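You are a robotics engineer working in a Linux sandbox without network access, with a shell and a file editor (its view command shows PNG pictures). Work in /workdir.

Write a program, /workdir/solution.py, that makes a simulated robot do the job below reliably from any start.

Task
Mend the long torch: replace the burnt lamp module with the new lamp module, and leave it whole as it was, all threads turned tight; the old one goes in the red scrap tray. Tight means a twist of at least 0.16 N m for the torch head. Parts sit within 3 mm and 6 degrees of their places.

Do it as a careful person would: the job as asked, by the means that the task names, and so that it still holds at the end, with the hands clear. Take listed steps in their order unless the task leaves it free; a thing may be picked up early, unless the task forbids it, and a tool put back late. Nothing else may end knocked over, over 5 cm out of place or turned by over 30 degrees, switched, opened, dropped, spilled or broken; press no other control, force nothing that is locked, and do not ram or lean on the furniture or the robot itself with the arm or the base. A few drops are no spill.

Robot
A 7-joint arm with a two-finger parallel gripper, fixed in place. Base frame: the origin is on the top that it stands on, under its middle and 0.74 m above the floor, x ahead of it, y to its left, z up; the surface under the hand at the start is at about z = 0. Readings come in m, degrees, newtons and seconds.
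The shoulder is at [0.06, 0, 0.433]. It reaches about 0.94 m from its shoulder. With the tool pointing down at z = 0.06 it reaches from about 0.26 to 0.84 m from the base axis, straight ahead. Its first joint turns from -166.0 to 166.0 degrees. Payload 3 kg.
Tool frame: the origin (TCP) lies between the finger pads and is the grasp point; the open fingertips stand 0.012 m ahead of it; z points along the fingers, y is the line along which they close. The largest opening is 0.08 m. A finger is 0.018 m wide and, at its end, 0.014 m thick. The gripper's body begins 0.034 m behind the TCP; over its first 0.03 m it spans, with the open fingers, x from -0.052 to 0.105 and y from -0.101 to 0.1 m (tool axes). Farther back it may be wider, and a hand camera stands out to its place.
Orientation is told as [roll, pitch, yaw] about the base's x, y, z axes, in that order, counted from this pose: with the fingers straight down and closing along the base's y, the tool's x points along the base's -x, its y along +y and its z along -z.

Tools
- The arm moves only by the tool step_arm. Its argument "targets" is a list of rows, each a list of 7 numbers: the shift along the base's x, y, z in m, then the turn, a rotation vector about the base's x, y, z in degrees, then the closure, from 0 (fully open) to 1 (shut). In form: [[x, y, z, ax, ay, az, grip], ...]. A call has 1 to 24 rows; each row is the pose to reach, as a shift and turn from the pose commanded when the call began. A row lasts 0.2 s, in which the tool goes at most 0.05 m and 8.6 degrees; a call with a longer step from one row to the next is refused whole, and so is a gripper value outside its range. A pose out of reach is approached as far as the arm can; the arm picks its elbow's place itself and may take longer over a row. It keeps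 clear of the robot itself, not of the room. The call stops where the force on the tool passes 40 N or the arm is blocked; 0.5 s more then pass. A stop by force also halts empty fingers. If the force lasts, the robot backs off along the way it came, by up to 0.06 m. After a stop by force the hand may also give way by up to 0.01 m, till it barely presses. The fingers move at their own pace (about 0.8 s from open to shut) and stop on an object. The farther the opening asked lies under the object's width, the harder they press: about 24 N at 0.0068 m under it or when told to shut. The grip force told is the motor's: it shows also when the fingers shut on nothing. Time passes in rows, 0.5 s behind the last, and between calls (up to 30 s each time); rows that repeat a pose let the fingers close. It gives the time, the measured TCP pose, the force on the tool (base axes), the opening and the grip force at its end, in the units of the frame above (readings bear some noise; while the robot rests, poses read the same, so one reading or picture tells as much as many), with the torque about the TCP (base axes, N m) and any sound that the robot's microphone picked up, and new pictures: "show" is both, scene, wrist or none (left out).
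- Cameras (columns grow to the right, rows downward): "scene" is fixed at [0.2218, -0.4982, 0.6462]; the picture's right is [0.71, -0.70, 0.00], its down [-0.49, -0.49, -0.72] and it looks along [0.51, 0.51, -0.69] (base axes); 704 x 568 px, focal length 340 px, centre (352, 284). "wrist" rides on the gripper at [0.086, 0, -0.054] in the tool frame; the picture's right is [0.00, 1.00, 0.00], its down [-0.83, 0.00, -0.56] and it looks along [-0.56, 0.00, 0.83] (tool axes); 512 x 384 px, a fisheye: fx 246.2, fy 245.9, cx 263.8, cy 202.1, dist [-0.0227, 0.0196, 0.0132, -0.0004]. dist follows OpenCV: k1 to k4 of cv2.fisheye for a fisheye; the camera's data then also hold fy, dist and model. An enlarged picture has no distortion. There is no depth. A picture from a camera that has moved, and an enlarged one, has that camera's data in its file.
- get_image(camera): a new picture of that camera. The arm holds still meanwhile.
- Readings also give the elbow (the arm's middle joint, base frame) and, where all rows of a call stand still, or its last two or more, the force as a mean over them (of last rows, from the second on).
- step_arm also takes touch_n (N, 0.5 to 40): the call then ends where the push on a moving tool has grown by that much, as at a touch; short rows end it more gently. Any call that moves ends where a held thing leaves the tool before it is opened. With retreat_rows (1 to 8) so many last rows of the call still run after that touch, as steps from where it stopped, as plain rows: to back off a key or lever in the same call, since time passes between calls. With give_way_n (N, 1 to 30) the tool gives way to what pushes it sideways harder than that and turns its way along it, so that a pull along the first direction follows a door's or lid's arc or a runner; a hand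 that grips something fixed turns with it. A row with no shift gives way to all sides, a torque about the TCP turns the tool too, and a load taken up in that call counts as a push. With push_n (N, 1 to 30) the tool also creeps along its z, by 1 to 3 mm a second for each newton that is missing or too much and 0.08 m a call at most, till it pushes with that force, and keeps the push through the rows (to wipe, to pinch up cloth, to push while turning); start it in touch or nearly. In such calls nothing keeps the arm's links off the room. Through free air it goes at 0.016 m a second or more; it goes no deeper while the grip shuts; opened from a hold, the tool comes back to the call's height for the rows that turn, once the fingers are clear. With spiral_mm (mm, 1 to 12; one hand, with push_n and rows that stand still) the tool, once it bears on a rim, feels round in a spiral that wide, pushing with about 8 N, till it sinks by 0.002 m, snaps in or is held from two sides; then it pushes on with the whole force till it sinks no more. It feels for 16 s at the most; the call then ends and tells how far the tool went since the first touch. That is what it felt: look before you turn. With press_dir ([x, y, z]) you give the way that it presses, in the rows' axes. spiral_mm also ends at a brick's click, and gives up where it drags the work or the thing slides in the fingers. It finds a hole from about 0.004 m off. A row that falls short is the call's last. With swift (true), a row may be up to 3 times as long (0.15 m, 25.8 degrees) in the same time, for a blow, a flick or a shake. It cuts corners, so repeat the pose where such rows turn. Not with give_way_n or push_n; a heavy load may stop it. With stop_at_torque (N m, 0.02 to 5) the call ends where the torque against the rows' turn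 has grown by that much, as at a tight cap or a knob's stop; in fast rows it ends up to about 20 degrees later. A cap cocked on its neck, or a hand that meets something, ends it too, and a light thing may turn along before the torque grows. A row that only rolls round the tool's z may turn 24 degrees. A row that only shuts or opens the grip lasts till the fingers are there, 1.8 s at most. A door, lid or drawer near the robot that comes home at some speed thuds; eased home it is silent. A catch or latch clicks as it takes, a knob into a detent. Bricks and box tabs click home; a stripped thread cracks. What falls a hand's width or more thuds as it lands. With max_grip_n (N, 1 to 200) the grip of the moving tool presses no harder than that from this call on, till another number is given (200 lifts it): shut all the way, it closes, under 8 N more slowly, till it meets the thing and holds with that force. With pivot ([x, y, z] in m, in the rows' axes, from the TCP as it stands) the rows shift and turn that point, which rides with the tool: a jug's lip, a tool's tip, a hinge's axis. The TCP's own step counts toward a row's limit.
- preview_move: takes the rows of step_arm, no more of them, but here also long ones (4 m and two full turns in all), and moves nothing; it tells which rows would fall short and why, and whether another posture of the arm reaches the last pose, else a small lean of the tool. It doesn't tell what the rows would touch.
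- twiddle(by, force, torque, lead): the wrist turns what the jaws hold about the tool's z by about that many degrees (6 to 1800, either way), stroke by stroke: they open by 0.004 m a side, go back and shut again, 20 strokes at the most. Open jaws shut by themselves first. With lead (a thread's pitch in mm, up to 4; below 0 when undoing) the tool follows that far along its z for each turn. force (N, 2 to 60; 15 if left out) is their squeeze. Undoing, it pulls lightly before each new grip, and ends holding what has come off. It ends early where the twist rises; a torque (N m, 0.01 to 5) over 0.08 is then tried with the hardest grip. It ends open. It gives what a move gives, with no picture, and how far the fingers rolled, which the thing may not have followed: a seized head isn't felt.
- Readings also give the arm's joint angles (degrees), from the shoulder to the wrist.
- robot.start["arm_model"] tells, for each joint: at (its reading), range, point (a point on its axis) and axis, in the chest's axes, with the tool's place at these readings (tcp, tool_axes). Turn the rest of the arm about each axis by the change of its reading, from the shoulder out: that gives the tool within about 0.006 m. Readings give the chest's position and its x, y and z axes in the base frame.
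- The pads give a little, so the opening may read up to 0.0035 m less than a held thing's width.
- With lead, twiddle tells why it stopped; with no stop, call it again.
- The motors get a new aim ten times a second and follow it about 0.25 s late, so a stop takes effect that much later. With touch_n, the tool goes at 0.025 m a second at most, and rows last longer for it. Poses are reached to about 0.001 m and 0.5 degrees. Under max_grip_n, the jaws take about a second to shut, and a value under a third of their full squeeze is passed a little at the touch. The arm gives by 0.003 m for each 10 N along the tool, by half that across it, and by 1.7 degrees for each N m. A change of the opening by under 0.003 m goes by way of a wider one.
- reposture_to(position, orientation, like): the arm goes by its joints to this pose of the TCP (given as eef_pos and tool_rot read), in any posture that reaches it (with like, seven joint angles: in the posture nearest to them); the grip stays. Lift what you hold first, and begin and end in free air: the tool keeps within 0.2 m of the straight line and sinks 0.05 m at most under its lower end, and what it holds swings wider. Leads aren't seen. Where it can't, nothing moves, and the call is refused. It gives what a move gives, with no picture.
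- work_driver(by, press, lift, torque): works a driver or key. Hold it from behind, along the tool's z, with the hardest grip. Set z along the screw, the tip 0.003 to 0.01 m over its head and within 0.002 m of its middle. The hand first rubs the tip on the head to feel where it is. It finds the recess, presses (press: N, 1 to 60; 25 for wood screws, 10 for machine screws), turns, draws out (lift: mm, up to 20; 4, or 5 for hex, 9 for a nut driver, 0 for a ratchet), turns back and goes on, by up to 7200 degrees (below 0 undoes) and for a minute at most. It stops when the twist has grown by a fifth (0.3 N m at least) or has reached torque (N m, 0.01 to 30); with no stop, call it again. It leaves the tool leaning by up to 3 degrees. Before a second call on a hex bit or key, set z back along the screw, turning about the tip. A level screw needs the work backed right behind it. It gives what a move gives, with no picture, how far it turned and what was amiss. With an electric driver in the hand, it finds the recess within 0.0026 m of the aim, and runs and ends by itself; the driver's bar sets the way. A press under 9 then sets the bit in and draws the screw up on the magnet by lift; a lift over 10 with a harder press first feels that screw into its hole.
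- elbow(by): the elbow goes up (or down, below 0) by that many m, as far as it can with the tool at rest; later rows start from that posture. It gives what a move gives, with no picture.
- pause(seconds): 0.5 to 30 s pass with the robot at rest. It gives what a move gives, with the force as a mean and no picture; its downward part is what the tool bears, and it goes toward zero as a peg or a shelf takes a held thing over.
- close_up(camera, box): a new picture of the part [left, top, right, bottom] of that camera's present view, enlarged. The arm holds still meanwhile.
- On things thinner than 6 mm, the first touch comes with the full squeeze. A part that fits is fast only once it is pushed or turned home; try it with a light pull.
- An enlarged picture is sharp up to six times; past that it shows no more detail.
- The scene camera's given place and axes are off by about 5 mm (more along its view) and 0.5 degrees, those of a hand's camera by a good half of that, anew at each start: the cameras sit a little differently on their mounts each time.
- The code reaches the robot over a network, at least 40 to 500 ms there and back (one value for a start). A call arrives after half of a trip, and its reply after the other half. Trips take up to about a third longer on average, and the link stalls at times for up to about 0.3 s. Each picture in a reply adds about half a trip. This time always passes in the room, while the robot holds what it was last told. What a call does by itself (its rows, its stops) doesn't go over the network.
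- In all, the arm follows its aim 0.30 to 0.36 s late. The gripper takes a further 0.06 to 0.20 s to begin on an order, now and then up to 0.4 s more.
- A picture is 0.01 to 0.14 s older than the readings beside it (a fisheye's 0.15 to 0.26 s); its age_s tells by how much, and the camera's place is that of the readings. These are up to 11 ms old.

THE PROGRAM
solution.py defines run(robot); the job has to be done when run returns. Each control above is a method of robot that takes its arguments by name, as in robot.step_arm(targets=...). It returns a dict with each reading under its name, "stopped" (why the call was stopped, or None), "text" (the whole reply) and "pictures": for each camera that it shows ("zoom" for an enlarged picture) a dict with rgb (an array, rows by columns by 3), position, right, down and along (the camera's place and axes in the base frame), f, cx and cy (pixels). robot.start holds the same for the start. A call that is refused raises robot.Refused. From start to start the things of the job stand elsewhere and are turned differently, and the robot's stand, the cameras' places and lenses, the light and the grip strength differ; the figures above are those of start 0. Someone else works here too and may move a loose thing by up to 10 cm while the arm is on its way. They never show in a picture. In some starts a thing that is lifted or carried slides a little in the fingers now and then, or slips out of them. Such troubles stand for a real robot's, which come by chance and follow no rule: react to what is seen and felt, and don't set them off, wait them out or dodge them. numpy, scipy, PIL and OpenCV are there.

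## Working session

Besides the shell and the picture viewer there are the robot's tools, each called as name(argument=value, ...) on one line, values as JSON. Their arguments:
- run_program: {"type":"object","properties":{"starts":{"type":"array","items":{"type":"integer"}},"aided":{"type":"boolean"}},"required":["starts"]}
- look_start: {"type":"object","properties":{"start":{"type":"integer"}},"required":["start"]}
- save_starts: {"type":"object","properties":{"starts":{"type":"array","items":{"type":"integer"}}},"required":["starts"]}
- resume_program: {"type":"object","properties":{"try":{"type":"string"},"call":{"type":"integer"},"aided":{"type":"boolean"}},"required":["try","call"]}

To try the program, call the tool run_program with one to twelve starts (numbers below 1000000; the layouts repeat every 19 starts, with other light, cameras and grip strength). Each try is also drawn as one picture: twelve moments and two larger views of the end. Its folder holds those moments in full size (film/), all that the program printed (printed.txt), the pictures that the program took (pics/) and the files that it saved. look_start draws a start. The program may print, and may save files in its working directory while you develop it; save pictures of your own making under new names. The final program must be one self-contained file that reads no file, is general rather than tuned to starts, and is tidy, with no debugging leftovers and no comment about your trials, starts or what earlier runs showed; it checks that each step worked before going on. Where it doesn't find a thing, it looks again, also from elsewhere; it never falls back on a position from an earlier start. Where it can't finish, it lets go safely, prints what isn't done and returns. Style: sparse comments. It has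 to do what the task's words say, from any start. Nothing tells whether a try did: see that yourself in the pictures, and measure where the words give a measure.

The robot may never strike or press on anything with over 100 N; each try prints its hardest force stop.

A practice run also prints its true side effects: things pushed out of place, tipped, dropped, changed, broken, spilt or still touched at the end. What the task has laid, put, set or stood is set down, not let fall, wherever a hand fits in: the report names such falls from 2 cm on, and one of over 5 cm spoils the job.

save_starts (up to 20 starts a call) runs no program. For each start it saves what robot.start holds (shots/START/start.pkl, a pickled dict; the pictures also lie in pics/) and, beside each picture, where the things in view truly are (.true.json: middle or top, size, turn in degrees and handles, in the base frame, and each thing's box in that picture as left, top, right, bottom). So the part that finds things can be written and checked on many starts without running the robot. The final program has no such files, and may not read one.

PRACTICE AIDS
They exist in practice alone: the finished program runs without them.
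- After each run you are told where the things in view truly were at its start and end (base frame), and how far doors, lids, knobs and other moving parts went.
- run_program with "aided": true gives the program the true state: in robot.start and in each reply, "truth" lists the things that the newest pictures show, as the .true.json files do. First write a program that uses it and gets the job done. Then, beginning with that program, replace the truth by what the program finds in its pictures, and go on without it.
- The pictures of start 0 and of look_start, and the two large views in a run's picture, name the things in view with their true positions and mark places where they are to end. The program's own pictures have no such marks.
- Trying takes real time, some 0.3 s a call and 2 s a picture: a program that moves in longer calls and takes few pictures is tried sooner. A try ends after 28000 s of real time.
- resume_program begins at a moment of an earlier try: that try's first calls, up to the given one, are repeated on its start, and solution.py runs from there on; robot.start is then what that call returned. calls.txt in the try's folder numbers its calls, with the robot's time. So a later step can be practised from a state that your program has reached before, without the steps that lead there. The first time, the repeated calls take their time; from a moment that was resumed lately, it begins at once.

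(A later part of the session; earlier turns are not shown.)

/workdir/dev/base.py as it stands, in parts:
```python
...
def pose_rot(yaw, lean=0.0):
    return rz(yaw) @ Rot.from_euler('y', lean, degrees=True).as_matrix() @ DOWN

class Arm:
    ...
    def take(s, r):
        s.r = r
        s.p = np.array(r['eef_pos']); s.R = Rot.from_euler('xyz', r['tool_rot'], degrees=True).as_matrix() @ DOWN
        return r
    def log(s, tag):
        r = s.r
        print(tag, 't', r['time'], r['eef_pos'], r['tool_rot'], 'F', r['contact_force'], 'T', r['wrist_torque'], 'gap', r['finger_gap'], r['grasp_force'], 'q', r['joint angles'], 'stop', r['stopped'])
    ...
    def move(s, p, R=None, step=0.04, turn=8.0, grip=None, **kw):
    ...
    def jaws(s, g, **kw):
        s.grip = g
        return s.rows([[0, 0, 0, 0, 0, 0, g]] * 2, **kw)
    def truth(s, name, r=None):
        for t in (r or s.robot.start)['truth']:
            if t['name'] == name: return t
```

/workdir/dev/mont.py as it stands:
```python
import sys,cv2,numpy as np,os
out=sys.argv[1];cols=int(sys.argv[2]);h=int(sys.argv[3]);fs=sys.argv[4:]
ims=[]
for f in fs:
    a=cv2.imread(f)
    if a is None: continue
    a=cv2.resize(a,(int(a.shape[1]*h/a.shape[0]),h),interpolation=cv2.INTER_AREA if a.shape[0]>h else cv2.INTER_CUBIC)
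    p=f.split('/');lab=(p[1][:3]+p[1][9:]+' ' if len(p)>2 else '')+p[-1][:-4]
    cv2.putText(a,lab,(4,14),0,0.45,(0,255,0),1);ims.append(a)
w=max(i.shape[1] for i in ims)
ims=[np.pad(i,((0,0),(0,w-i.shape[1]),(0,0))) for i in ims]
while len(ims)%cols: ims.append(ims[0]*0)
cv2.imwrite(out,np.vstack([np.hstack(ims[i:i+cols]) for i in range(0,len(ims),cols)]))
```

View /workdir/v/m.png

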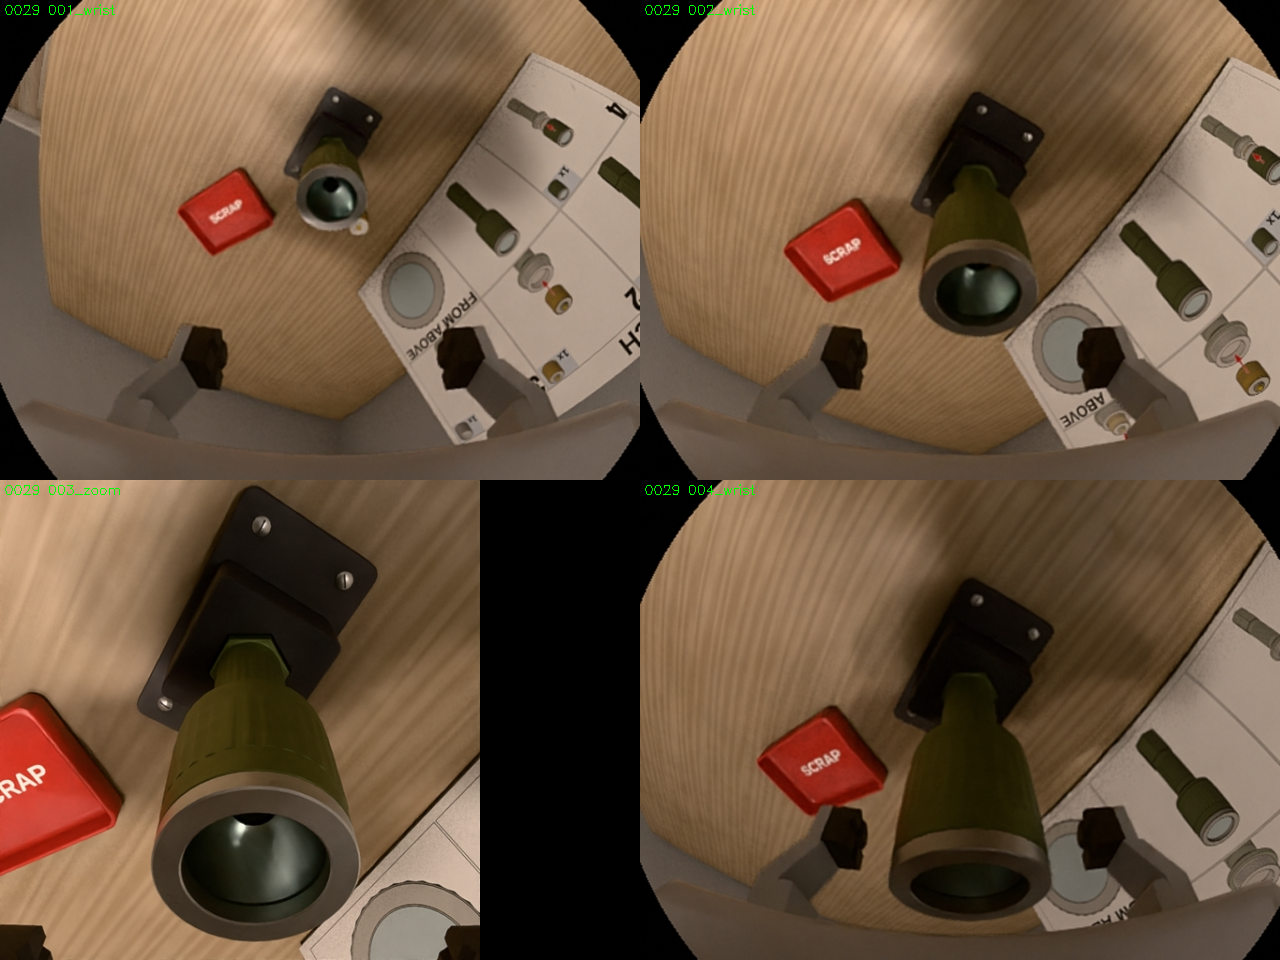

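```bash
cd /workdir; cat dev/base.py > solution.py; cat >> solution.py <<'EOF'

def st(r):
    return [(t['name'][:9], t['centre'], t['yaw'], t['tilt']) for t in r['truth'] if t['name'] in ('torch head', 'long torch body', 'reflector', 'burnt lamp module', 'lamp module')]

def run(robot):
    a = Arm(robot)
    T = np.array(a.truth('torch head')['centre']); M = np.array(a.truth('lamp module')['centre'])
    yaw = math.degrees(math.atan2(T[1], T[0]))
    a.move([T[0], T[1], 0.25], pose_rot(yaw))
    a.move([T[0], T[1], 0.15], pose_rot(yaw), step=0.02); a.move([T[0], T[1], 0.15], pose_rot(yaw)); a.log('at')
    for i in range(8):
        r = a.take(robot.twiddle(by=-180, force=25, lead=-2)); print(r['text'].split('chest axes')[1][50:], r['text'].split('time:')[0]); a.log('tw')
        r = robot.get_image(camera='scene'); print(st(r))
        if a.r['finger_gap'] < 0.052 and a.r['grasp_force'] > 3: break
EOF
```

```text
(no output)
```

run_program(starts=[9], aided=true)

```text
start 9: the program ran to its end; ended at 177 s after 19 calls; force stops 1, the hardest at 46 N; side effects: none; picture: runs/003_start9/film.png
truly, at the start (base frame, m): lamp module middle [0.456, 0.301, 0.012], turned 18.0 degrees; reflector middle [0.384, 0.22, 0.146], turned 0.0 degrees; torch head middle [0.384, 0.22, 0.14], turned 0.0 degrees; burnt lamp module middle [0.384, 0.22, 0.128], turned 0.0 degrees; scrap tray top [0.53, 0.142, 0.004], turned 147.0 degrees; long torch body middle [0.384, 0.22, 0.066], turned 0.0 degrees; red scrap tray middle [0.53, 0.142, 0.011], turned 147.0 degrees; leaflet middle [0.35, 0.461, 0.133], turned 1.0 degrees
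truly, at the end (base frame, m): lamp module middle [0.456, 0.301, 0.012], turned 18.0 degrees; torch head middle [0.227, 0.09, 0.024], turned -178.0 degrees; burnt lamp module middle [0.239, 0.042, 0.013], turned -7.0 degrees; scrap tray top [0.53, 0.142, 0.004], turned 147.0 degrees; long torch body middle [0.384, 0.22, 0.066], turned 0.0 degrees; red scrap tray middle [0.53, 0.142, 0.011], turned 147.0 degrees; leaflet middle [0.35, 0.461, 0.133], turned 1.0 degrees
80.0
strokes: 2 
tw t 83.3 [0.3839, 0.2197, 0.1515] [0.2, -0.3, -150.5] F [-0.1, -0.2, 0.0] T [0.0, 0.02, 0.0] gap 0.0739 0.0 q [-16.9, 20.1, 41.0, 152.6, -48.1, 17.9, -140.4] stop None
[('lamp modu', [0.456, 0.301, 0.012], 18.0, 0), ('reflector', [0.384, 0.22, 0.146], 3.0, 0), ('torch hea', [0.384, 0.22, 0.143], -1.0, 0), ('burnt lam', [0.384, 0.22, 0.128], 3.0, 0), ('long torc', [0.384, 0.22, 0.066], 3.0, 0)]
0]]
fingers rolled: -180.0
strokes: 2 
tw t 105.5 [0.3848, 0.2205, 0.1523] [0.5, -0.1, -150.6] F [0.0, 0.0, 0.3] T [-0.01, -0.01, 0.0] gap 0.0739 0.0 q [-17.4, 20.2, 41.6, 152.5, -49.1, 18.3, -139.4] stop None
[('lamp modu', [0.456, 0.301, 0.012], 18.0, 0), ('reflector', [0.384, 0.22, 0.146], 4.0, 0), ('torch hea', [0.384, 0.22, 0.144], 179.0, 0), ('burnt lam', [0.384, 0.22, 0.128], 4.0, 0), ('long torc', [0.384, 0.22, 0.066], 4.0, 0)]
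0]]
fingers rolled: -180.0
strokes: 2 
tw t 128.1 [0.3838, 0.2198, 0.153] [0.3, 0.2, -150.8] F [0.0, 0.1, -0.1] T [0.0, 0.01, 0.03] gap 0.0739 0.0 q [-18.0, 20.0, 41.9, 152.8, -49.6, 17.9, -138.9] stop None
[('lamp modu', [0.456, 0.301, 0.012], 18.0, 0), ('reflector', [0.384, 0.22, 0.146], 3.0, 0), ('torch hea', [0.384, 0.22, 0.144], -1.0, 0), ('burnt lam', [0.384, 0.22, 0.128], 3.0, 0), ('long torc', [0.384, 0.22, 0.066], 3.0, 0)]
0]]
fingers rolled: -180.0
strokes: 2 
tw t 151.0 [0.3838, 0.2208, 0.1533] [0.3, 0.5, -150.9] F [0.2, 0.1, -0.4] T [0.03, 0.0, 0.01] gap 0.0739 0.0 q [-18.3, 20.0, 42.1, 152.8, -50.3, 17.6, -138.2] stop None
[('lamp modu', [0.456, 0.301, 0.012], 18.0, 0), ('reflector', [0.385, 0.219, 0.146], 3.0, 0), ('torch hea', [0.384, 0.22, 0.144], 178.0, 0), ('burnt lam', [0.384, 0.219, 0.128], 3.0, 0), ('long torc', [0.384, 0.22, 0.066], 3.0, 0)]
0.0, 1.0]]
heard: thud
stops so far: 1, the hardest at 46 N
stopped: the force on the tool passed its limit at 46 N (the readings are from after the stop); the commanded pose is now the measured one
fingers rolled: -125.0
strokes: 3 
tw t 176.9 [0.4008, 0.218, 0.157] [-0.2, 2.0, -172.4] F [1.7, 0.0, 0.2] T [-0.05, 0.04, -0.12] gap 0.0001 19.3 q [-14.1, 18.8, 37.3, 151.9, -47.3, 15.9, -120.0] stop the force on the tool passed its limit at 46 N (the readings are from after the stop); the commanded pose is now the measured one
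[('lamp modu', [0.456, 0.301, 0.012], 18.0, 0), ('reflector', [0.247, 0.09, 0.024], 48.0, 85), ('torch hea', [0.248, 0.09, 0.025], -178.0, 90), ('burnt lam', [0.249, 0.057, 0.016], -43.0, 129), ('long torc', [0.384, 0.22, 0.066], 0.0, 0)]
```

```bash
cd /workdir; cut -c1-330 runs/003_start9/printed.txt | grep -v '^0\]\]'| head -24; cat runs/003_start9/calls.txt | tr '\n' ';'
```

```text
at t 4.7 [0.3842, 0.2193, 0.1493] [0.0, 0.0, 29.8] F [-0.1, 0.4, -0.5] T [0.0, 0.01, -0.07] gap 0.0802 0.1 q [30.7, 13.8, 2.5, 156.2, -3.5, 10.0, 6.8] stop None
fingers rolled: -180.0
strokes: 2 
tw t 17.2 [0.3838, 0.2198, 0.1502] [-0.1, 0.2, -150.2] F [-0.1, 0.0, 0.2] T [-0.01, -0.04, -0.01] gap 0.0739 0.2 q [-11.3, 18.8, 35.8, 153.3, -44.5, 15.5, -143.3] stop None
[('lamp modu', [0.456, 0.301, 0.012], 18.0, 0), ('reflector', [0.384, 0.22, 0.146], 3.0, 0), ('torch hea', [0.384, 0.22, 0.141], 180.0, 0), ('burnt lam', [0.384, 0.22, 0.128], 3.0, 0), ('long torc', [0.384, 0.22, 0.066], 3.0, 0)]
fingers rolled: -180.0
strokes: 2 
tw t 39.3 [0.3839, 0.2197, 0.1507] [-0.3, 0.0, -150.4] F [0.5, -0.4, -0.1] T [0.02, 0.02, -0.03] gap 0.0739 0.0 q [-14.1, 19.4, 38.3, 153.1, -45.8, 16.3, -142.4] stop None
[('lamp modu', [0.456, 0.301, 0.012], 18.0, 0), ('reflector', [0.384, 0.22, 0.146], 3.0, 0), ('torch hea', [0.384, 0.22, 0.141], 0.0, 0), ('burnt lam', [0.384, 0.22, 0.128], 3.0, 0), ('long torc', [0.384, 0.22, 0.066], 3.0, 0)]
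fingers rolled: -180.0
strokes: 2 
tw t 61.3 [0.3836, 0.2194, 0.1511] [-0.1, -0.3, -150.5] F [-0.3, -0.3, -0.9] T [-0.01, 0.02, -0.01] gap 0.0739 0.2 q [-16.2, 19.9, 40.3, 152.8, -47.1, 17.5, -141.4] stop None
[('lamp modu', [0.456, 0.301, 0.012], 18.0, 0), ('reflector', [0.384, 0.22, 0.146], 3.0, 0), ('torch hea', [0.384, 0.22, 0.142], 179.0, 0), ('burnt lam', [0.384, 0.22, 0.128], 3.0, 0), ('long torc', [0.384, 0.22, 0.066], 3.0, 0)]
fingers rolled: -180.0
strokes: 2 
tw t 83.3 [0.3839, 0.2197, 0.1515] [0.2, -0.3, -150.5] F [-0.1, -0.2, 0.0] T [0.0, 0.02, 0.0] gap 0.0739 0.0 q [-16.9, 20.1, 41.0, 152.6, -48.1, 17.9, -140.4] stop None
[('lamp modu', [0.456, 0.301, 0.012], 18.0, 0), ('reflector', [0.384, 0.22, 0.146], 3.0, 0), ('torch hea', [0.384, 0.22, 0.143], -1.0, 0), ('burnt lam', [0.384, 0.22, 0.128], 3.0, 0), ('long torc', [0.384, 0.22, 0.066], 3.0, 0)]
fingers rolled: -180.0
strokes: 2 
tw t 105.5 [0.3848, 0.2205, 0.1523] [0.5, -0.1, -150.6] F [0.0, 0.0, 0.3] T [-0.01, -0.01, 0.0] gap 0.0739 0.0 q [-17.4, 20.2, 41.6, 152.5, -49.1, 18.3, -139.4] stop None
[('lamp modu', [0.456, 0.301, 0.012], 18.0, 0), ('reflector', [0.384, 0.22, 0.146], 4.0, 0), ('torch hea', [0.384, 0.22, 0.144], 179.0, 0), ('burnt lam', [0.384, 0.22, 0.128], 4.0, 0), ('long torc', [0.384, 0.22, 0.066], 4.0, 0)]
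fingers rolled: -180.0
strokes: 2 
tw t 128.1 [0.3838, 0.2198, 0.153] [0.3, 0.2, -150.8] F [0.0, 0.1, -0.1] T [0.0, 0.01, 0.03] gap 0.0739 0.0 q [-18.0, 20.0, 41.9, 152.8, -49.6, 17.9, -138.9] stop None
1 1.6 s step_arm;2 3.7 s step_arm;3 4.7 s step_arm;4 17.2 s twiddle;5 17.4 s get_image;6 39.3 s twiddle;7 39.4 s get_image;8 61.3 s twiddle;9 61.5 s get_image;10 83.3 s twiddle;11 83.6 s get_image;12 105.5 s twiddle;13 105.7 s get_image;14 128.1 s twiddle;15 128.2 s get_image;16 151.0 s twiddle;17 151.1 s get_image;18 176.9 s twiddle;19 177.1 s get_image;
```

View /workdir/runs/003_start9/film.png

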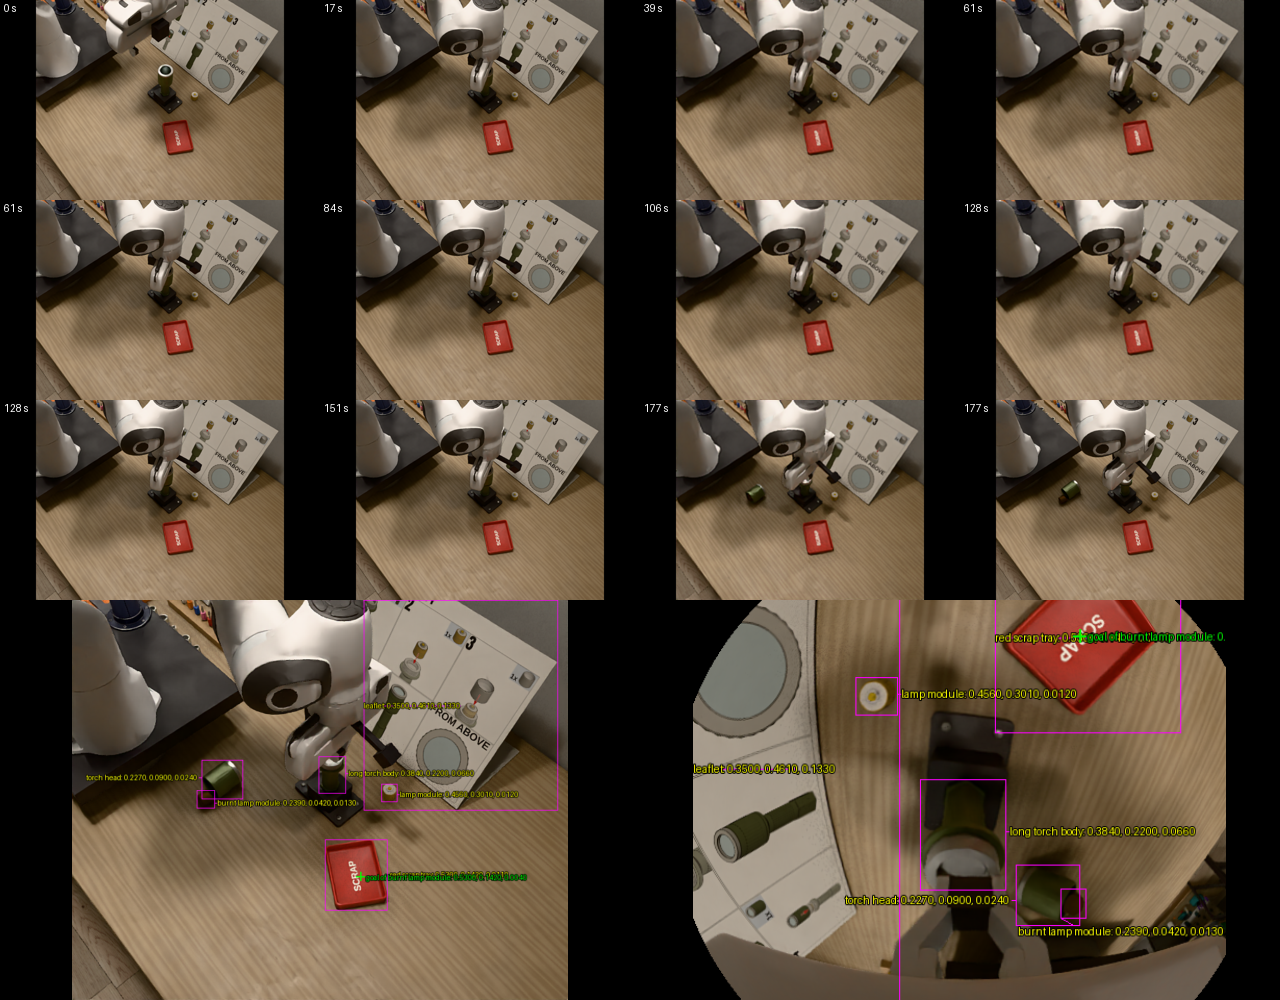

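```bash
cd /workdir; ls -l --time-style=full-iso runs/003_start9 runs/003_start9/pics | awk '{print $7,$9}' | head -40 | tr '\n' ';'; cat dev/base.py > solution.py; cat >> solution.py <<'EOF'

def st(r):
    return [(t['name'][:9], t['centre'], t['yaw'], t['tilt']) for t in r['truth'] if t['name'] in ('torch head', 'long torch body', 'reflector', 'burnt lamp module')]

def run(robot):
    import time
    a = Arm(robot)
    T = np.array(a.truth('torch head')['centre']); M = np.array(a.truth('lamp module')['centre'])
    yaw = math.degrees(math.atan2(T[1], T[0] - 0.06))
    a.move([T[0], T[1], 0.25], pose_rot(yaw - 45), show='wrist')
    z = 0.148
    a.move([T[0], T[1], z], pose_rot(yaw - 45), step=0.02); a.move([T[0], T[1], z], pose_rot(yaw - 45)); a.log('at')
    for i in range(7):
        a.jaws(1, max_grip_n=40); a.log('shut')
        rows = [[0, 0, 0, 0, 0, 12 * k, 1] for k in range(1, 16)]
        if i == 0:
            for k in range(5):
                a.rows([[0, 0, 0, 0, 0, 3, 1]]); a.log(' inch')
            rows = [[0, 0, 0, 0, 0, 11 * k, 1] for k in range(1, 16)]
        a.rows(rows); a.log('turned'); print(st(a.r))
        if i >= 3:
            a.rows([[0, 0, 0.001, 0, 0, 0, 1], [0, 0, 0.002, 0, 0, 0, 1], [0, 0, 0.003, 0, 0, 0, 1]] + [[0, 0, 0.003, 0, 0, 0, 1]] * 4); a.log('pulled'); print(st(a.r), a.r.get('mean force'))
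            a.rows([[0, 0, -0.003, 0, 0, 0, 1]] * 2); a.log('back')
        if i == 6: break
        a.jaws(0.1); a.log('open')
        a.rows([[0, 0, 0, 0, 0, -22.5 * k, 0.1] for k in range(1, 9)]); a.log('rewound')
        z += 0.0007
        a.move([T[0], T[1], z], pose_rot(yaw - 45)); a.log('at')
    a.move(a.p + [0, 0, 0.06], step=0.005, show='both'); a.log('lifted'); print(st(a.r))
EOF
```

```text
 ; ;00:00:00.000000000 calls.txt;18:51:42.235283015 film;00:00:00.000000000 film.png;18:51:26.084743194 pics;18:51:26.115282459 printed.txt;18:47:08.553352489 solution.py; ; ; ;00:00:00.000000000 000_scene.json;00:00:00.000000000 000_scene.png;00:00:00.000000000 000_wrist.json;00:00:00.000000000 000_wrist.png;00:00:00.000000000 006_scene.json;00:00:00.000000000 006_scene.png;00:00:00.000000000 009_scene.json;00:00:00.000000000 009_scene.png;00:00:00.000000000 012_scene.json;00:00:00.000000000 012_scene.png;00:00:00.000000000 015_scene.json;00:00:00.000000000 015_scene.png;00:00:00.000000000 018_scene.json;00:00:00.000000000 018_scene.png;00:00:00.000000000 021_scene.json;00:00:00.000000000 021_scene.png;00:00:00.000000000 024_scene.json;00:00:00.000000000 024_scene.png;00:00:00.000000000 027_scene.json;00:00:00.000000000 027_scene.png;
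```

run_program(starts=[9], aided=true)

```text
start 9: the program ran to its end; ended at 102 s after 49 calls; force stops 0; side effects: torch head is still touched; picture: runs/004_start9/film.png
truly, at the start (base frame, m): lamp module middle [0.456, 0.301, 0.012], turned 18.0 degrees; reflector middle [0.384, 0.22, 0.146], turned 0.0 degrees; torch head middle [0.384, 0.22, 0.14], turned 0.0 degrees; burnt lamp module middle [0.384, 0.22, 0.128], turned 0.0 degrees; scrap tray top [0.53, 0.142, 0.004], turned 147.0 degrees; long torch body middle [0.384, 0.22, 0.066], turned 0.0 degrees; red scrap tray middle [0.53, 0.142, 0.011], turned 147.0 degrees; leaflet middle [0.35, 0.461, 0.133], turned 1.0 degrees
truly, at the end (base frame, m): lamp module middle [0.456, 0.301, 0.012], turned 18.0 degrees; reflector middle [0.383, 0.22, 0.146], turned 3.0 degrees; torch head middle [0.385, 0.221, 0.203], turned -178.0 degrees; burnt lamp module middle [0.384, 0.22, 0.128], turned 3.0 degrees; scrap tray top [0.53, 0.142, 0.004], turned 147.0 degrees; long torch body middle [0.384, 0.22, 0.066], turned 3.0 degrees; red scrap tray middle [0.53, 0.142, 0.011], turned 147.0 degrees; leaflet middle [0.35, 0.461, 0.133], turned 1.0 degrees
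pulled t 82.1 [0.3839, 0.2202, 0.1521] [0.0, 0.0, 169.3] F [-0.3, 0.4, -4.1] T [-0.02, -0.05, -0.02] gap 0.0474 27.8 q [-14.3, 19.0, 38.8, 153.2, -45.4, 16.6, -102.2] stop None
[('reflector', [0.383, 0.22, 0.147], 3.0, 0), ('torch hea', [0.384, 0.22, 0.145], 2.0, 0), ('burnt lam', [0.384, 0.22, 0.129], 3.0, 0), ('long torc', [0.384, 0.22, 0.067], 3.0, 0)] [0.14, 0.23, -4.07]
back t 83.3 [0.3839, 0.2203, 0.1514] [0.0, 0.1, 169.3] F [0.9, -1.5, 2.8] T [-0.07, -0.01, -0.01] gap 0.0474 28.3 q [-13.8, 19.2, 38.3, 153.0, -46.0, 16.5, -101.7] stop None
open t 85.1 [0.384, 0.2203, 0.1503] [0.0, 0.1, 169.3] F [0.1, 0.8, 0.2] T [-0.02, 0.01, 0.01] gap 0.0715 0.0 q [-13.5, 19.4, 37.9, 152.9, -46.3, 16.5, -101.4] stop None
rewound t 87.6 [0.3834, 0.2197, 0.1512] [0.0, -0.2, -11.1] F [-0.3, -1.0, -0.4] T [0.0, -0.01, 0.01] gap 0.0715 0.0 q [27.2, 13.5, 5.3, 156.4, -7.7, 10.1, 51.0] stop None
at t 88.7 [0.3847, 0.2196, 0.1521] [0.0, -0.2, -10.4] F [0.4, -0.7, 0.1] T [0.0, 0.0, -0.01] gap 0.0715 0.1 q [26.8, 13.4, 5.5, 156.2, -7.8, 10.4, 50.3] stop None
shut t 91.2 [0.3847, 0.2197, 0.1521] [-0.2, 0.0, -10.5] F [0.0, 0.7, -1.4] T [-0.02, -0.04, 0.0] gap 0.0473 28.0 q [26.9, 13.4, 5.4, 156.0, -7.8, 10.8, 50.4] stop None
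turned t 95.1 [0.3841, 0.2202, 0.1522] [-0.1, 0.1, 169.5] F [-0.4, 0.3, -1.2] T [-0.01, 0.05, -0.02] gap 0.0473 27.6 q [-14.9, 19.3, 39.2, 153.1, -46.7, 16.6, -101.5] stop None
[('reflector', [0.384, 0.22, 0.146], 3.0, 0), ('torch hea', [0.385, 0.22, 0.144], -178.0, 0), ('burnt lam', [0.384, 0.22, 0.128], 3.0, 0), ('long torc', [0.384, 0.22, 0.066], 3.0, 0)]
pulled t 97.3 [0.3843, 0.2207, 0.1538] [-0.1, 0.1, 169.4] F [-0.5, 0.2, 0.6] T [-0.03, 0.02, -0.02] gap 0.0473 27.7 q [-15.4, 19.0, 39.8, 153.2, -45.9, 16.8, -102.0] stop None
[('reflector', [0.384, 0.221, 0.146], 3.0, 0), ('torch hea', [0.385, 0.22, 0.146], -178.0, 0), ('burnt lam', [0.384, 0.221, 0.128], 3.0, 0), ('long torc', [0.384, 0.22, 0.066], 3.0, 0)] [-0.78, -0.22, -0.92]
back t 98.5 [0.3842, 0.2206, 0.1521] [-0.1, 0.1, 169.5] F [0.5, -0.4, 1.0] T [0.03, 0.04, 0.04] gap 0.0473 27.5 q [-14.9, 19.4, 39.2, 153.0, -46.5, 16.7, -101.5] stop None
lifted t 101.8 [0.3841, 0.2207, 0.2111] [-0.1, 0.1, 169.4] F [-0.1, 0.4, -1.3] T [0.05, 0.01, 0.03] gap 0.0473 28.2 q [-40.0, 4.4, 71.7, 157.7, -11.6, 21.2, -126.9] stop None
[('reflector', [0.383, 0.22, 0.146], 3.0, 0), ('torch hea', [0.384, 0.221, 0.203], -178.0, 0), ('burnt lam', [0.384, 0.22, 0.128], 3.0, 0), ('long torc', [0.384, 0.22, 0.066], 3.0, 0)]
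```

```bash
cd /workdir; cut -c1-260 runs/004_start9/printed.txt | sed 's/ stop None//'
```

```text
at t 4.8 [0.3842, 0.2195, 0.1467] [0.1, -0.1, -10.8] F [0.4, -0.4, -0.4] T [0.01, 0.01, 0.02] gap 0.0802 0.1 q [25.6, 14.5, 6.3, 156.0, -9.3, 9.7, 51.8]
shut t 7.1 [0.3843, 0.2198, 0.1481] [-0.1, 0.0, -10.8] F [-0.7, -1.1, -0.2] T [-0.01, -0.03, -0.01] gap 0.0481 27.9 q [25.6, 14.3, 6.4, 155.9, -9.3, 10.0, 51.8]
 inch t 8.2 [0.384, 0.2195, 0.1481] [0.1, -0.1, -8.0] F [0.7, 1.2, -0.7] T [0.05, 0.0, -0.01] gap 0.0481 28.1 q [24.9, 14.3, 6.9, 156.0, -10.0, 9.8, 49.4]
 inch t 9.2 [0.384, 0.2196, 0.1481] [0.1, -0.1, -5.3] F [1.4, 2.6, -0.9] T [0.01, 0.0, -0.28] gap 0.0481 27.9 q [24.3, 14.3, 7.3, 156.0, -10.7, 9.8, 47.3]
 inch t 10.2 [0.3841, 0.2197, 0.1481] [0.0, -0.1, -2.6] F [0.5, 1.9, -1.5] T [-0.01, -0.01, -0.3] gap 0.0481 27.7 q [23.7, 14.4, 7.8, 155.9, -11.3, 10.0, 45.0]
 inch t 11.3 [0.3841, 0.2198, 0.1481] [0.0, -0.1, 0.6] F [-0.3, 0.7, -0.8] T [0.0, -0.02, -0.27] gap 0.0481 27.8 q [23.0, 14.4, 8.3, 155.9, -12.1, 10.0, 42.4]
 inch t 12.3 [0.3841, 0.2198, 0.1481] [0.0, -0.1, 3.6] F [0.1, 0.2, -0.2] T [-0.02, 0.0, -0.23] gap 0.0481 28.4 q [22.4, 14.4, 8.8, 155.8, -12.8, 10.1, 40.0]
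turned t 16.1 [0.3837, 0.2198, 0.1488] [0.0, 0.0, 169.3] F [-0.1, -0.7, 4.5] T [0.03, 0.05, -0.03] gap 0.0479 28.4 q [-14.1, 20.0, 38.2, 152.7, -47.9, 16.6, -100.3]
[('reflector', [0.384, 0.22, 0.146], 4.0, 0), ('torch hea', [0.384, 0.22, 0.141], -180.0, 0), ('burnt lam', [0.384, 0.22, 0.128], 4.0, 0), ('long torc', [0.384, 0.22, 0.066], 4.0, 0)]
open t 18.0 [0.3837, 0.2197, 0.1488] [0.0, 0.0, 169.4] F [-0.4, -0.1, 1.0] T [0.0, 0.01, 0.0] gap 0.0717 0.1 q [-14.2, 20.0, 38.2, 152.7, -47.9, 16.6, -100.5]
rewound t 20.4 [0.3838, 0.2192, 0.1476] [0.1, 0.0, -11.1] F [0.1, 0.4, -0.5] T [-0.01, -0.02, -0.01] gap 0.0717 0.2 q [26.5, 14.3, 5.7, 156.1, -7.9, 9.6, 50.9]
at t 21.5 [0.3845, 0.22, 0.1491] [-0.2, 0.2, -10.8] F [-0.7, 0.3, 0.8] T [0.03, 0.01, -0.02] gap 0.0717 0.1 q [26.5, 14.0, 5.8, 155.8, -7.9, 10.6, 50.8]
shut t 23.9 [0.3842, 0.2201, 0.1492] [-0.3, 0.1, -10.6] F [-0.2, 0.0, 0.1] T [0.01, -0.02, 0.0] gap 0.0477 27.8 q [26.8, 14.0, 5.5, 155.8, -8.3, 10.6, 50.9]
turned t 27.7 [0.3839, 0.2204, 0.1499] [0.1, 0.1, 169.5] F [-0.4, -2.3, 4.5] T [-0.08, 0.02, 0.01] gap 0.0477 28.2 q [-12.8, 19.3, 37.3, 152.9, -46.1, 16.3, -101.7]
[('reflector', [0.384, 0.22, 0.146], 3.0, 0), ('torch hea', [0.384, 0.22, 0.141], 1.0, 0), ('burnt lam', [0.384, 0.22, 0.128], 3.0, 0), ('long torc', [0.384, 0.22, 0.066], 3.0, 0)]
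open t 29.4 [0.3843, 0.2199, 0.149] [-0.2, 0.3, 169.4] F [-0.7, -0.3, 0.2] T [0.02, -0.02, -0.02] gap 0.0719 0.1 q [-12.4, 19.5, 36.5, 152.9, -47.1, 15.7, -101.0]
rewound t 31.9 [0.3842, 0.2207, 0.1491] [-0.3, 0.0, -10.9] F [-0.4, 0.1, -0.4] T [0.04, 0.02, 0.01] gap 0.0719 0.1 q [28.1, 14.0, 4.6, 155.9, -7.5, 10.5, 50.7]
at t 33.0 [0.3839, 0.2193, 0.1492] [0.2, 0.1, -10.6] F [-0.8, 0.6, -1.2] T [0.0, -0.02, 0.0] gap 0.0719 0.0 q [26.9, 13.9, 5.6, 156.2, -6.5, 9.9, 49.3]
shut t 35.3 [0.3837, 0.2198, 0.1491] [0.1, 0.1, -10.5] F [-0.4, -0.2, -0.5] T [0.01, 0.02, 0.01] gap 0.0477 28.0 q [27.2, 13.9, 5.3, 156.2, -6.8, 10.0, 49.6]
turned t 39.2 [0.3844, 0.2199, 0.1499] [0.2, 0.3, 169.4] F [1.4, -0.1, 1.4] T [0.03, -0.01, -0.03] gap 0.0477 27.7 q [-13.8, 19.6, 38.1, 152.8, -47.5, 16.7, -100.5]
[('reflector', [0.384, 0.22, 0.146], 3.0, 0), ('torch hea', [0.384, 0.22, 0.142], -179.0, 0), ('burnt lam', [0.384, 0.22, 0.128], 3.0, 0), ('long torc', [0.384, 0.22, 0.066], 3.0, 0)]
open t 40.8 [0.384, 0.2198, 0.1488] [0.2, 0.3, 169.4] F [0.0, 0.4, -0.3] T [-0.03, 0.0, -0.03] gap 0.0717 0.0 q [-13.6, 19.7, 37.8, 152.7, -47.9, 16.6, -100.3]
rewound t 43.4 [0.3836, 0.2198, 0.1485] [0.1, 0.0, -10.9] F [-0.8, -0.5, -0.7] T [0.01, 0.03, -0.02] gap 0.0717 0.0 q [26.6, 14.0, 5.7, 156.1, -8.0, 9.9, 50.9]
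at t 44.4 [0.3849, 0.2201, 0.1506] [0.0, -0.1, -10.6] F [0.1, -0.3, 0.7] T [0.0, 0.0, 0.02] gap 0.0717 0.1 q [26.3, 13.7, 5.9, 156.0, -8.0, 10.4, 50.6]
shut t 46.1 [0.3849, 0.22, 0.1506] [0.1, -0.1, -10.7] F [-1.2, -0.3, -0.2] T [0.05, -0.03, 0.01] gap 0.0479 27.9 q [26.3, 13.7, 6.0, 156.0, -7.9, 10.3, 50.5]
turned t 49.9 [0.3836, 0.22, 0.1515] [0.2, 0.2, 169.7] F [-1.9, -1.4, 4.1] T [-0.11, 0.09, -0.04] gap 0.0479 28.3 q [-13.5, 19.0, 38.0, 153.1, -45.8, 16.6, -102.1]
[('reflector', [0.385, 0.22, 0.146], 3.0, 0), ('torch hea', [0.385, 0.22, 0.143], 2.0, 0), ('burnt lam', [0.384, 0.22, 0.128], 3.0, 0), ('long torc', [0.384, 0.22, 0.066], 3.0, 0)]
pulled t 52.2 [0.3843, 0.2193, 0.1518] [-0.1, 0.0, 169.6] F [-2.1, 0.9, -6.8] T [0.08, 0.08, -0.06] gap 0.0479 27.6 q [-13.9, 19.0, 38.2, 153.2, -45.6, 16.2, -102.5]
[('reflector', [0.385, 0.219, 0.146], 3.0, 1), ('torch hea', [0.385, 0.219, 0.143], 1.0, 1), ('burnt lam', [0.385, 0.219, 0.129], 3.0, 1), ('long torc', [0.384, 0.22, 0.066], 3.0, 1)] [-1.51, 1.31, -6.26]
back t 53.4 [0.3845, 0.2196, 0.1517] [-0.1, 0.2, 169.6] F [-1.8, 0.9, 2.1] T [0.01, 0.13, -0.02] gap 0.0479 27.8 q [-13.6, 19.0, 37.9, 153.1, -45.9, 16.2, -102.1]
open t 55.0 [0.3843, 0.2197, 0.1506] [-0.1, 0.2, 169.6] F [-0.4, -0.3, 0.0] T [-0.01, 0.01, 0.0] gap 0.0717 0.0 q [-13.3, 19.2, 37.5, 153.1, -46.3, 16.1, -101.8]
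rewound t 57.5 [0.3843, 0.2201, 0.1505] [-0.1, 0.0, -10.7] F [0.5, 0.2, 0.3] T [0.0, 0.0, 0.01] gap 0.0717 0.0 q [27.3, 13.7, 5.2, 156.1, -7.5, 10.4, 50.4]
at t 58.5 [0.3845, 0.2202, 0.1515] [-0.2, 0.0, -10.4] F [-0.1, -0.3, 0.0] T [0.04, 0.02, 0.0] gap 0.0717 0.0 q [27.3, 13.5, 5.2, 156.1, -7.5, 10.7, 50.2]
shut t 60.9 [0.3848, 0.2198, 0.1516] [0.0, 0.2, -10.5] F [1.0, -1.3, -0.4] T [0.03, 0.0, 0.0] gap 0.0478 28.2 q [26.5, 13.5, 6.0, 156.0, -6.7, 10.8, 49.4]
turned t 64.7 [0.3838, 0.2199, 0.1523] [0.0, 0.2, 169.7] F [-2.7, 0.3, 4.6] T [0.02, 0.07, -0.02] gap 0.0475 28.0 q [-14.8, 19.2, 39.1, 153.1, -46.7, 16.7, -101.6]
[('reflector', [0.384, 0.22, 0.146], 4.0, 0), ('torch hea', [0.384, 0.22, 0.144], -178.0, 0), ('burnt lam', [0.384, 0.22, 0.128], 4.0, 0), ('long torc', [0.384, 0.22, 0.066], 3.0, 0)]
pulled t 66.9 [0.3838, 0.2199, 0.1534] [0.0, 0.2, 169.3] F [-0.3, 0.4, -4.3] T [0.04, -0.02, 0.01] gap 0.0475 27.6 q [-14.9, 18.9, 39.3, 153.2, -46.2, 16.7, -101.5]
[('reflector', [0.384, 0.22, 0.147], 3.0, 0), ('torch hea', [0.384, 0.22, 0.145], -179.0, 0), ('burnt lam', [0.384, 0.22, 0.129], 3.0, 0), ('long torc', [0.384, 0.22, 0.067], 3.0, 0)] [0.08, 0.48, -4.24]
back t 68.2 [0.3843, 0.2199, 0.1524] [-0.1, 0.2, 169.3] F [-2.3, 0.8, 4.5] T [0.02, 0.14, -0.04] gap 0.0475 27.6 q [-14.8, 19.2, 39.1, 153.1, -46.5, 16.7, -101.5]
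open t 70.2 [0.3842, 0.22, 0.1523] [0.0, 0.2, 169.3] F [-0.9, -0.7, 0.9] T [0.01, 0.02, 0.0] gap 0.0717 0.1 q [-14.7, 19.2, 39.0, 153.1, -46.6, 16.6, -101.3]
rewound t 72.7 [0.384, 0.22, 0.1519] [0.2, 0.2, -10.6] F [0.3, -0.2, -0.7] T [0.05, -0.02, 0.01] gap 0.0717 0.0 q [25.2, 13.4, 7.0, 156.2, -7.6, 10.5, 50.2]
at t 73.7 [0.384, 0.2195, 0.1505] [0.0, -0.2, -10.9] F [1.1, 0.2, -0.7] T [-0.02, 0.01, -0.01] gap 0.0717 0.1 q [26.4, 13.7, 5.8, 156.2, -8.7, 10.2, 51.5]
shut t 76.0 [0.3841, 0.2195, 0.1505] [0.0, -0.1, -10.9] F [0.2, 0.2, -0.9] T [-0.01, -0.01, -0.01] gap 0.0474 28.3 q [26.3, 13.7, 5.9, 156.2, -8.6, 10.3, 51.4]
turned t 79.9 [0.384, 0.2203, 0.1514] [0.0, 0.0, 169.5] F [-1.2, -2.3, 3.7] T [-0.01, 0.03, -0.02] gap 0.0474 27.7 q [-14.1, 19.2, 38.5, 153.0, -45.8, 16.5, -102.1]
[('reflector', [0.383, 0.22, 0.146], 4.0, 0), ('torch hea', [0.384, 0.22, 0.144], 2.0, 0), ('burnt lam', [0.384, 0.22, 0.128], 4.0, 0), ('long torc', [0.384, 0.22, 0.066], 4.0, 0)]
pulled t 82.1 [0.3839, 0.2202, 0.1521] [0.0, 0.0, 169.3] F [-0.3, 0.4, -4.1] T [-0.02, -0.05, -0.02] gap 0.0474 27.8 q [-14.3, 19.0, 38.8, 153.2, -45.4, 16.6, -102.2]
[('reflector', [0.383, 0.22, 0.147], 3.0, 0), ('torch hea', [0.384, 0.22, 0.145], 2.0, 0), ('burnt lam', [0.384, 0.22, 0.129], 3.0, 0), ('long torc', [0.384, 0.22, 0.067], 3.0, 0)] [0.14, 0.23, -4.07]
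back t 83.3 [0.3839, 0.2203, 0.1514] [0.0, 0.1, 169.3] F [0.9, -1.5, 2.8] T [-0.07, -0.01, -0.01] gap 0.0474 28.3 q [-13.8, 19.2, 38.3, 153.0, -46.0, 16.5, -101.7]
open t 85.1 [0.384, 0.2203, 0.1503] [0.0, 0.1, 169.3] F [0.1, 0.8, 0.2] T [-0.02, 0.01, 0.01] gap 0.0715 0.0 q [-13.5, 19.4, 37.9, 152.9, -46.3, 16.5, -101.4]
rewound t 87.6 [0.3834, 0.2197, 0.1512] [0.0, -0.2, -11.1] F [-0.3, -1.0, -0.4] T [0.0, -0.01, 0.01] gap 0.0715 0.0 q [27.2, 13.5, 5.3, 156.4, -7.7, 10.1, 51.0]
at t 88.7 [0.3847, 0.2196, 0.1521] [0.0, -0.2, -10.4] F [0.4, -0.7, 0.1] T [0.0, 0.0, -0.01] gap 0.0715 0.1 q [26.8, 13.4, 5.5, 156.2, -7.8, 10.4, 50.3]
shut t 91.2 [0.3847, 0.2197, 0.1521] [-0.2, 0.0, -10.5] F [0.0, 0.7, -1.4] T [-0.02, -0.04, 0.0] gap 0.0473 28.0 q [26.9, 13.4, 5.4, 156.0, -7.8, 10.8, 50.4]
turned t 95.1 [0.3841, 0.2202, 0.1522] [-0.1, 0.1, 169.5] F [-0.4, 0.3, -1.2] T [-0.01, 0.05, -0.02] gap 0.0473 27.6 q [-14.9, 19.3, 39.2, 153.1, -46.7, 16.6, -101.5]
[('reflector', [0.384, 0.22, 0.146], 3.0, 0), ('torch hea', [0.385, 0.22, 0.144], -178.0, 0), ('burnt lam', [0.384, 0.22, 0.128], 3.0, 0), ('long torc', [0.384, 0.22, 0.066], 3.0, 0)]
pulled t 97.3 [0.3843, 0.2207, 0.1538] [-0.1, 0.1, 169.4] F [-0.5, 0.2, 0.6] T [-0.03, 0.02, -0.02] gap 0.0473 27.7 q [-15.4, 19.0, 39.8, 153.2, -45.9, 16.8, -102.0]
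[('reflector', [0.384, 0.221, 0.146], 3.0, 0), ('torch hea', [0.385, 0.22, 0.146], -178.0, 0), ('burnt lam', [0.384, 0.221, 0.128], 3.0, 0), ('long torc', [0.384, 0.22, 0.066], 3.0, 0)] [-0.78, -0.22, -0.92]
back t 98.5 [0.3842, 0.2206, 0.1521] [-0.1, 0.1, 169.5] F [0.5, -0.4, 1.0] T [0.03, 0.04, 0.04] gap 0.0473 27.5 q [-14.9, 19.4, 39.2, 153.0, -46.5, 16.7, -101.5]
lifted t 101.8 [0.3841, 0.2207, 0.2111] [-0.1, 0.1, 169.4] F [-0.1, 0.4, -1.3] T [0.05, 0.01, 0.03] gap 0.0473 28.2 q [-40.0, 4.4, 71.7, 157.7, -11.6, 21.2, -126.9]
[('reflector', [0.383, 0.22, 0.146], 3.0, 0), ('torch hea', [0.384, 0.221, 0.203], -178.0, 0), ('burnt lam', [0.384, 0.22, 0.128], 3.0, 0), ('long torc', [0.384, 0.22, 0.066], 3.0, 0)]
```

```bash
cd /workdir; ls runs/004_start9/pics; python3 dev/mont.py v/m.png 2 560 runs/004_start9/pics/049_*.png; cat > dev/kin.py <<'EOF'
import numpy as np, pickle
from scipy.spatial.transform import Rotation as Rot
d=pickle.load(open('/workdir/shots/0/start.pkl','rb')); m=d['arm_model']
def fk(q):
    R=np.eye(3);t=np.zeros(3);P=[];A=[]
    for i in range(7):
        p=R@m['point'][i]+t;a=R@m['axis'][i];a/=np.linalg.norm(a);P.append(p);A.append(a)
        Q=Rot.from_rotvec(a*np.radians(q[i]-m['at'][i])).as_matrix()
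        R=Q@R;t=Q@(t-p)+p
    tcp=R@m['tcp']+t
    J=np.array([np.r_[np.cross(a,tcp-p),a] for p,a in zip(P,A)]).T
    return tcp+[0,0,0.433],R@np.array(m['tool_axes']).T,J,np.array(P)+[0,0,0.433]
if __name__=='__main__':
    for q in [[25.6, 14.5, 6.3, 156.0, -9.3, 9.7, 51.8],[-14.9, 19.4, 39.2, 153.0, -46.5, 16.7, -101.5],[-40.0, 4.4, 71.7, 157.7, -11.6, 21.2, -126.9],[-18.3, 20.0, 42.1, 152.8, -50.3, 17.6, -138.2],[9.1, -22.7, 1.3, 157.9, 0.7, 44.8, 9.8]]:
        p,R,J,P=fk(q);u,s,vt=np.linalg.svd(J)
        print(p.round(4),s.round(3),'null',vt[-1].round(2),'dz',np.degrees(np.linalg.pinv(J)@[0,0,0.01,0,0,0]).round(1),'dyaw',(np.linalg.pinv(J)@[0,0,0,0,0,1]).round(2))
EOF
python3 dev/kin.py
```

```text
000_scene.json
000_scene.png
000_wrist.json
000_wrist.png
001_wrist.json
001_wrist.png
065_scene.json
065_scene.png
065_wrist.json
065_wrist.png
[0.384  0.2192 0.1467] [2.029 1.876 0.487 0.268 0.238 0.137] null [-0.54  0.02  0.4  -0.02 -0.59  0.02  0.43] dz [-1.  -2.1  1.2  0.5  1.1  1.6 -0.8] dyaw [-0.24  0.01  0.18 -0.01 -0.26  0.01 -0.81]
[0.3839 0.2205 0.1518] [2.017 1.614 1.044 0.329 0.227 0.077] null [-0.56  0.18  0.47 -0.07 -0.51  0.18  0.36] dz [-2.9 -1.9  3.6  1.   3.8  0.8 -2.9] dyaw [-0.21  0.06  0.17 -0.02 -0.18  0.07 -0.87]
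[0.3837 0.2201 0.2109] [2.016 1.568 1.052 0.325 0.253 0.023] null [-0.63  0.16  0.53 -0.02 -0.45  0.04  0.32] dz [-7.  -5.   9.9  0.6 13.2  0.9 -9.4] dyaw [-0.2   0.05  0.17 -0.   -0.14  0.01 -0.9 ]
[0.3844 0.2202 0.1538] [2.015 1.578 1.097 0.328 0.223 0.077] null [-0.56  0.2   0.48 -0.07 -0.5   0.2   0.35] dz [-2.9 -1.9  3.6  1.   3.9  0.6 -3. ] dyaw [-0.2   0.07  0.17 -0.02 -0.17  0.06 -0.89]
[0.4252 0.0665 0.3351] [1.924 1.855 0.661 0.316 0.26  0.2  ] null [ 0.61  0.01 -0.65  0.   -0.36 -0.    0.27] dz [ 0.  -1.3 -0.  -0.6  0.   1.9 -0. ] dyaw [ 0.16  0.   -0.17  0.   -0.1  -0.   -0.93][ WARN:0@0.023] global loadsave.cpp:275 findDecoder imread_('runs/004_start9/pics/049_*.png'): can't open/read file: check file path/integrity
Traceback (most recent call last):
  File "/workdir/dev/mont.py", line 10, in <module>
    w=max(i.shape[1] for i in ims)
ValueError: max() iterable argument is empty
```

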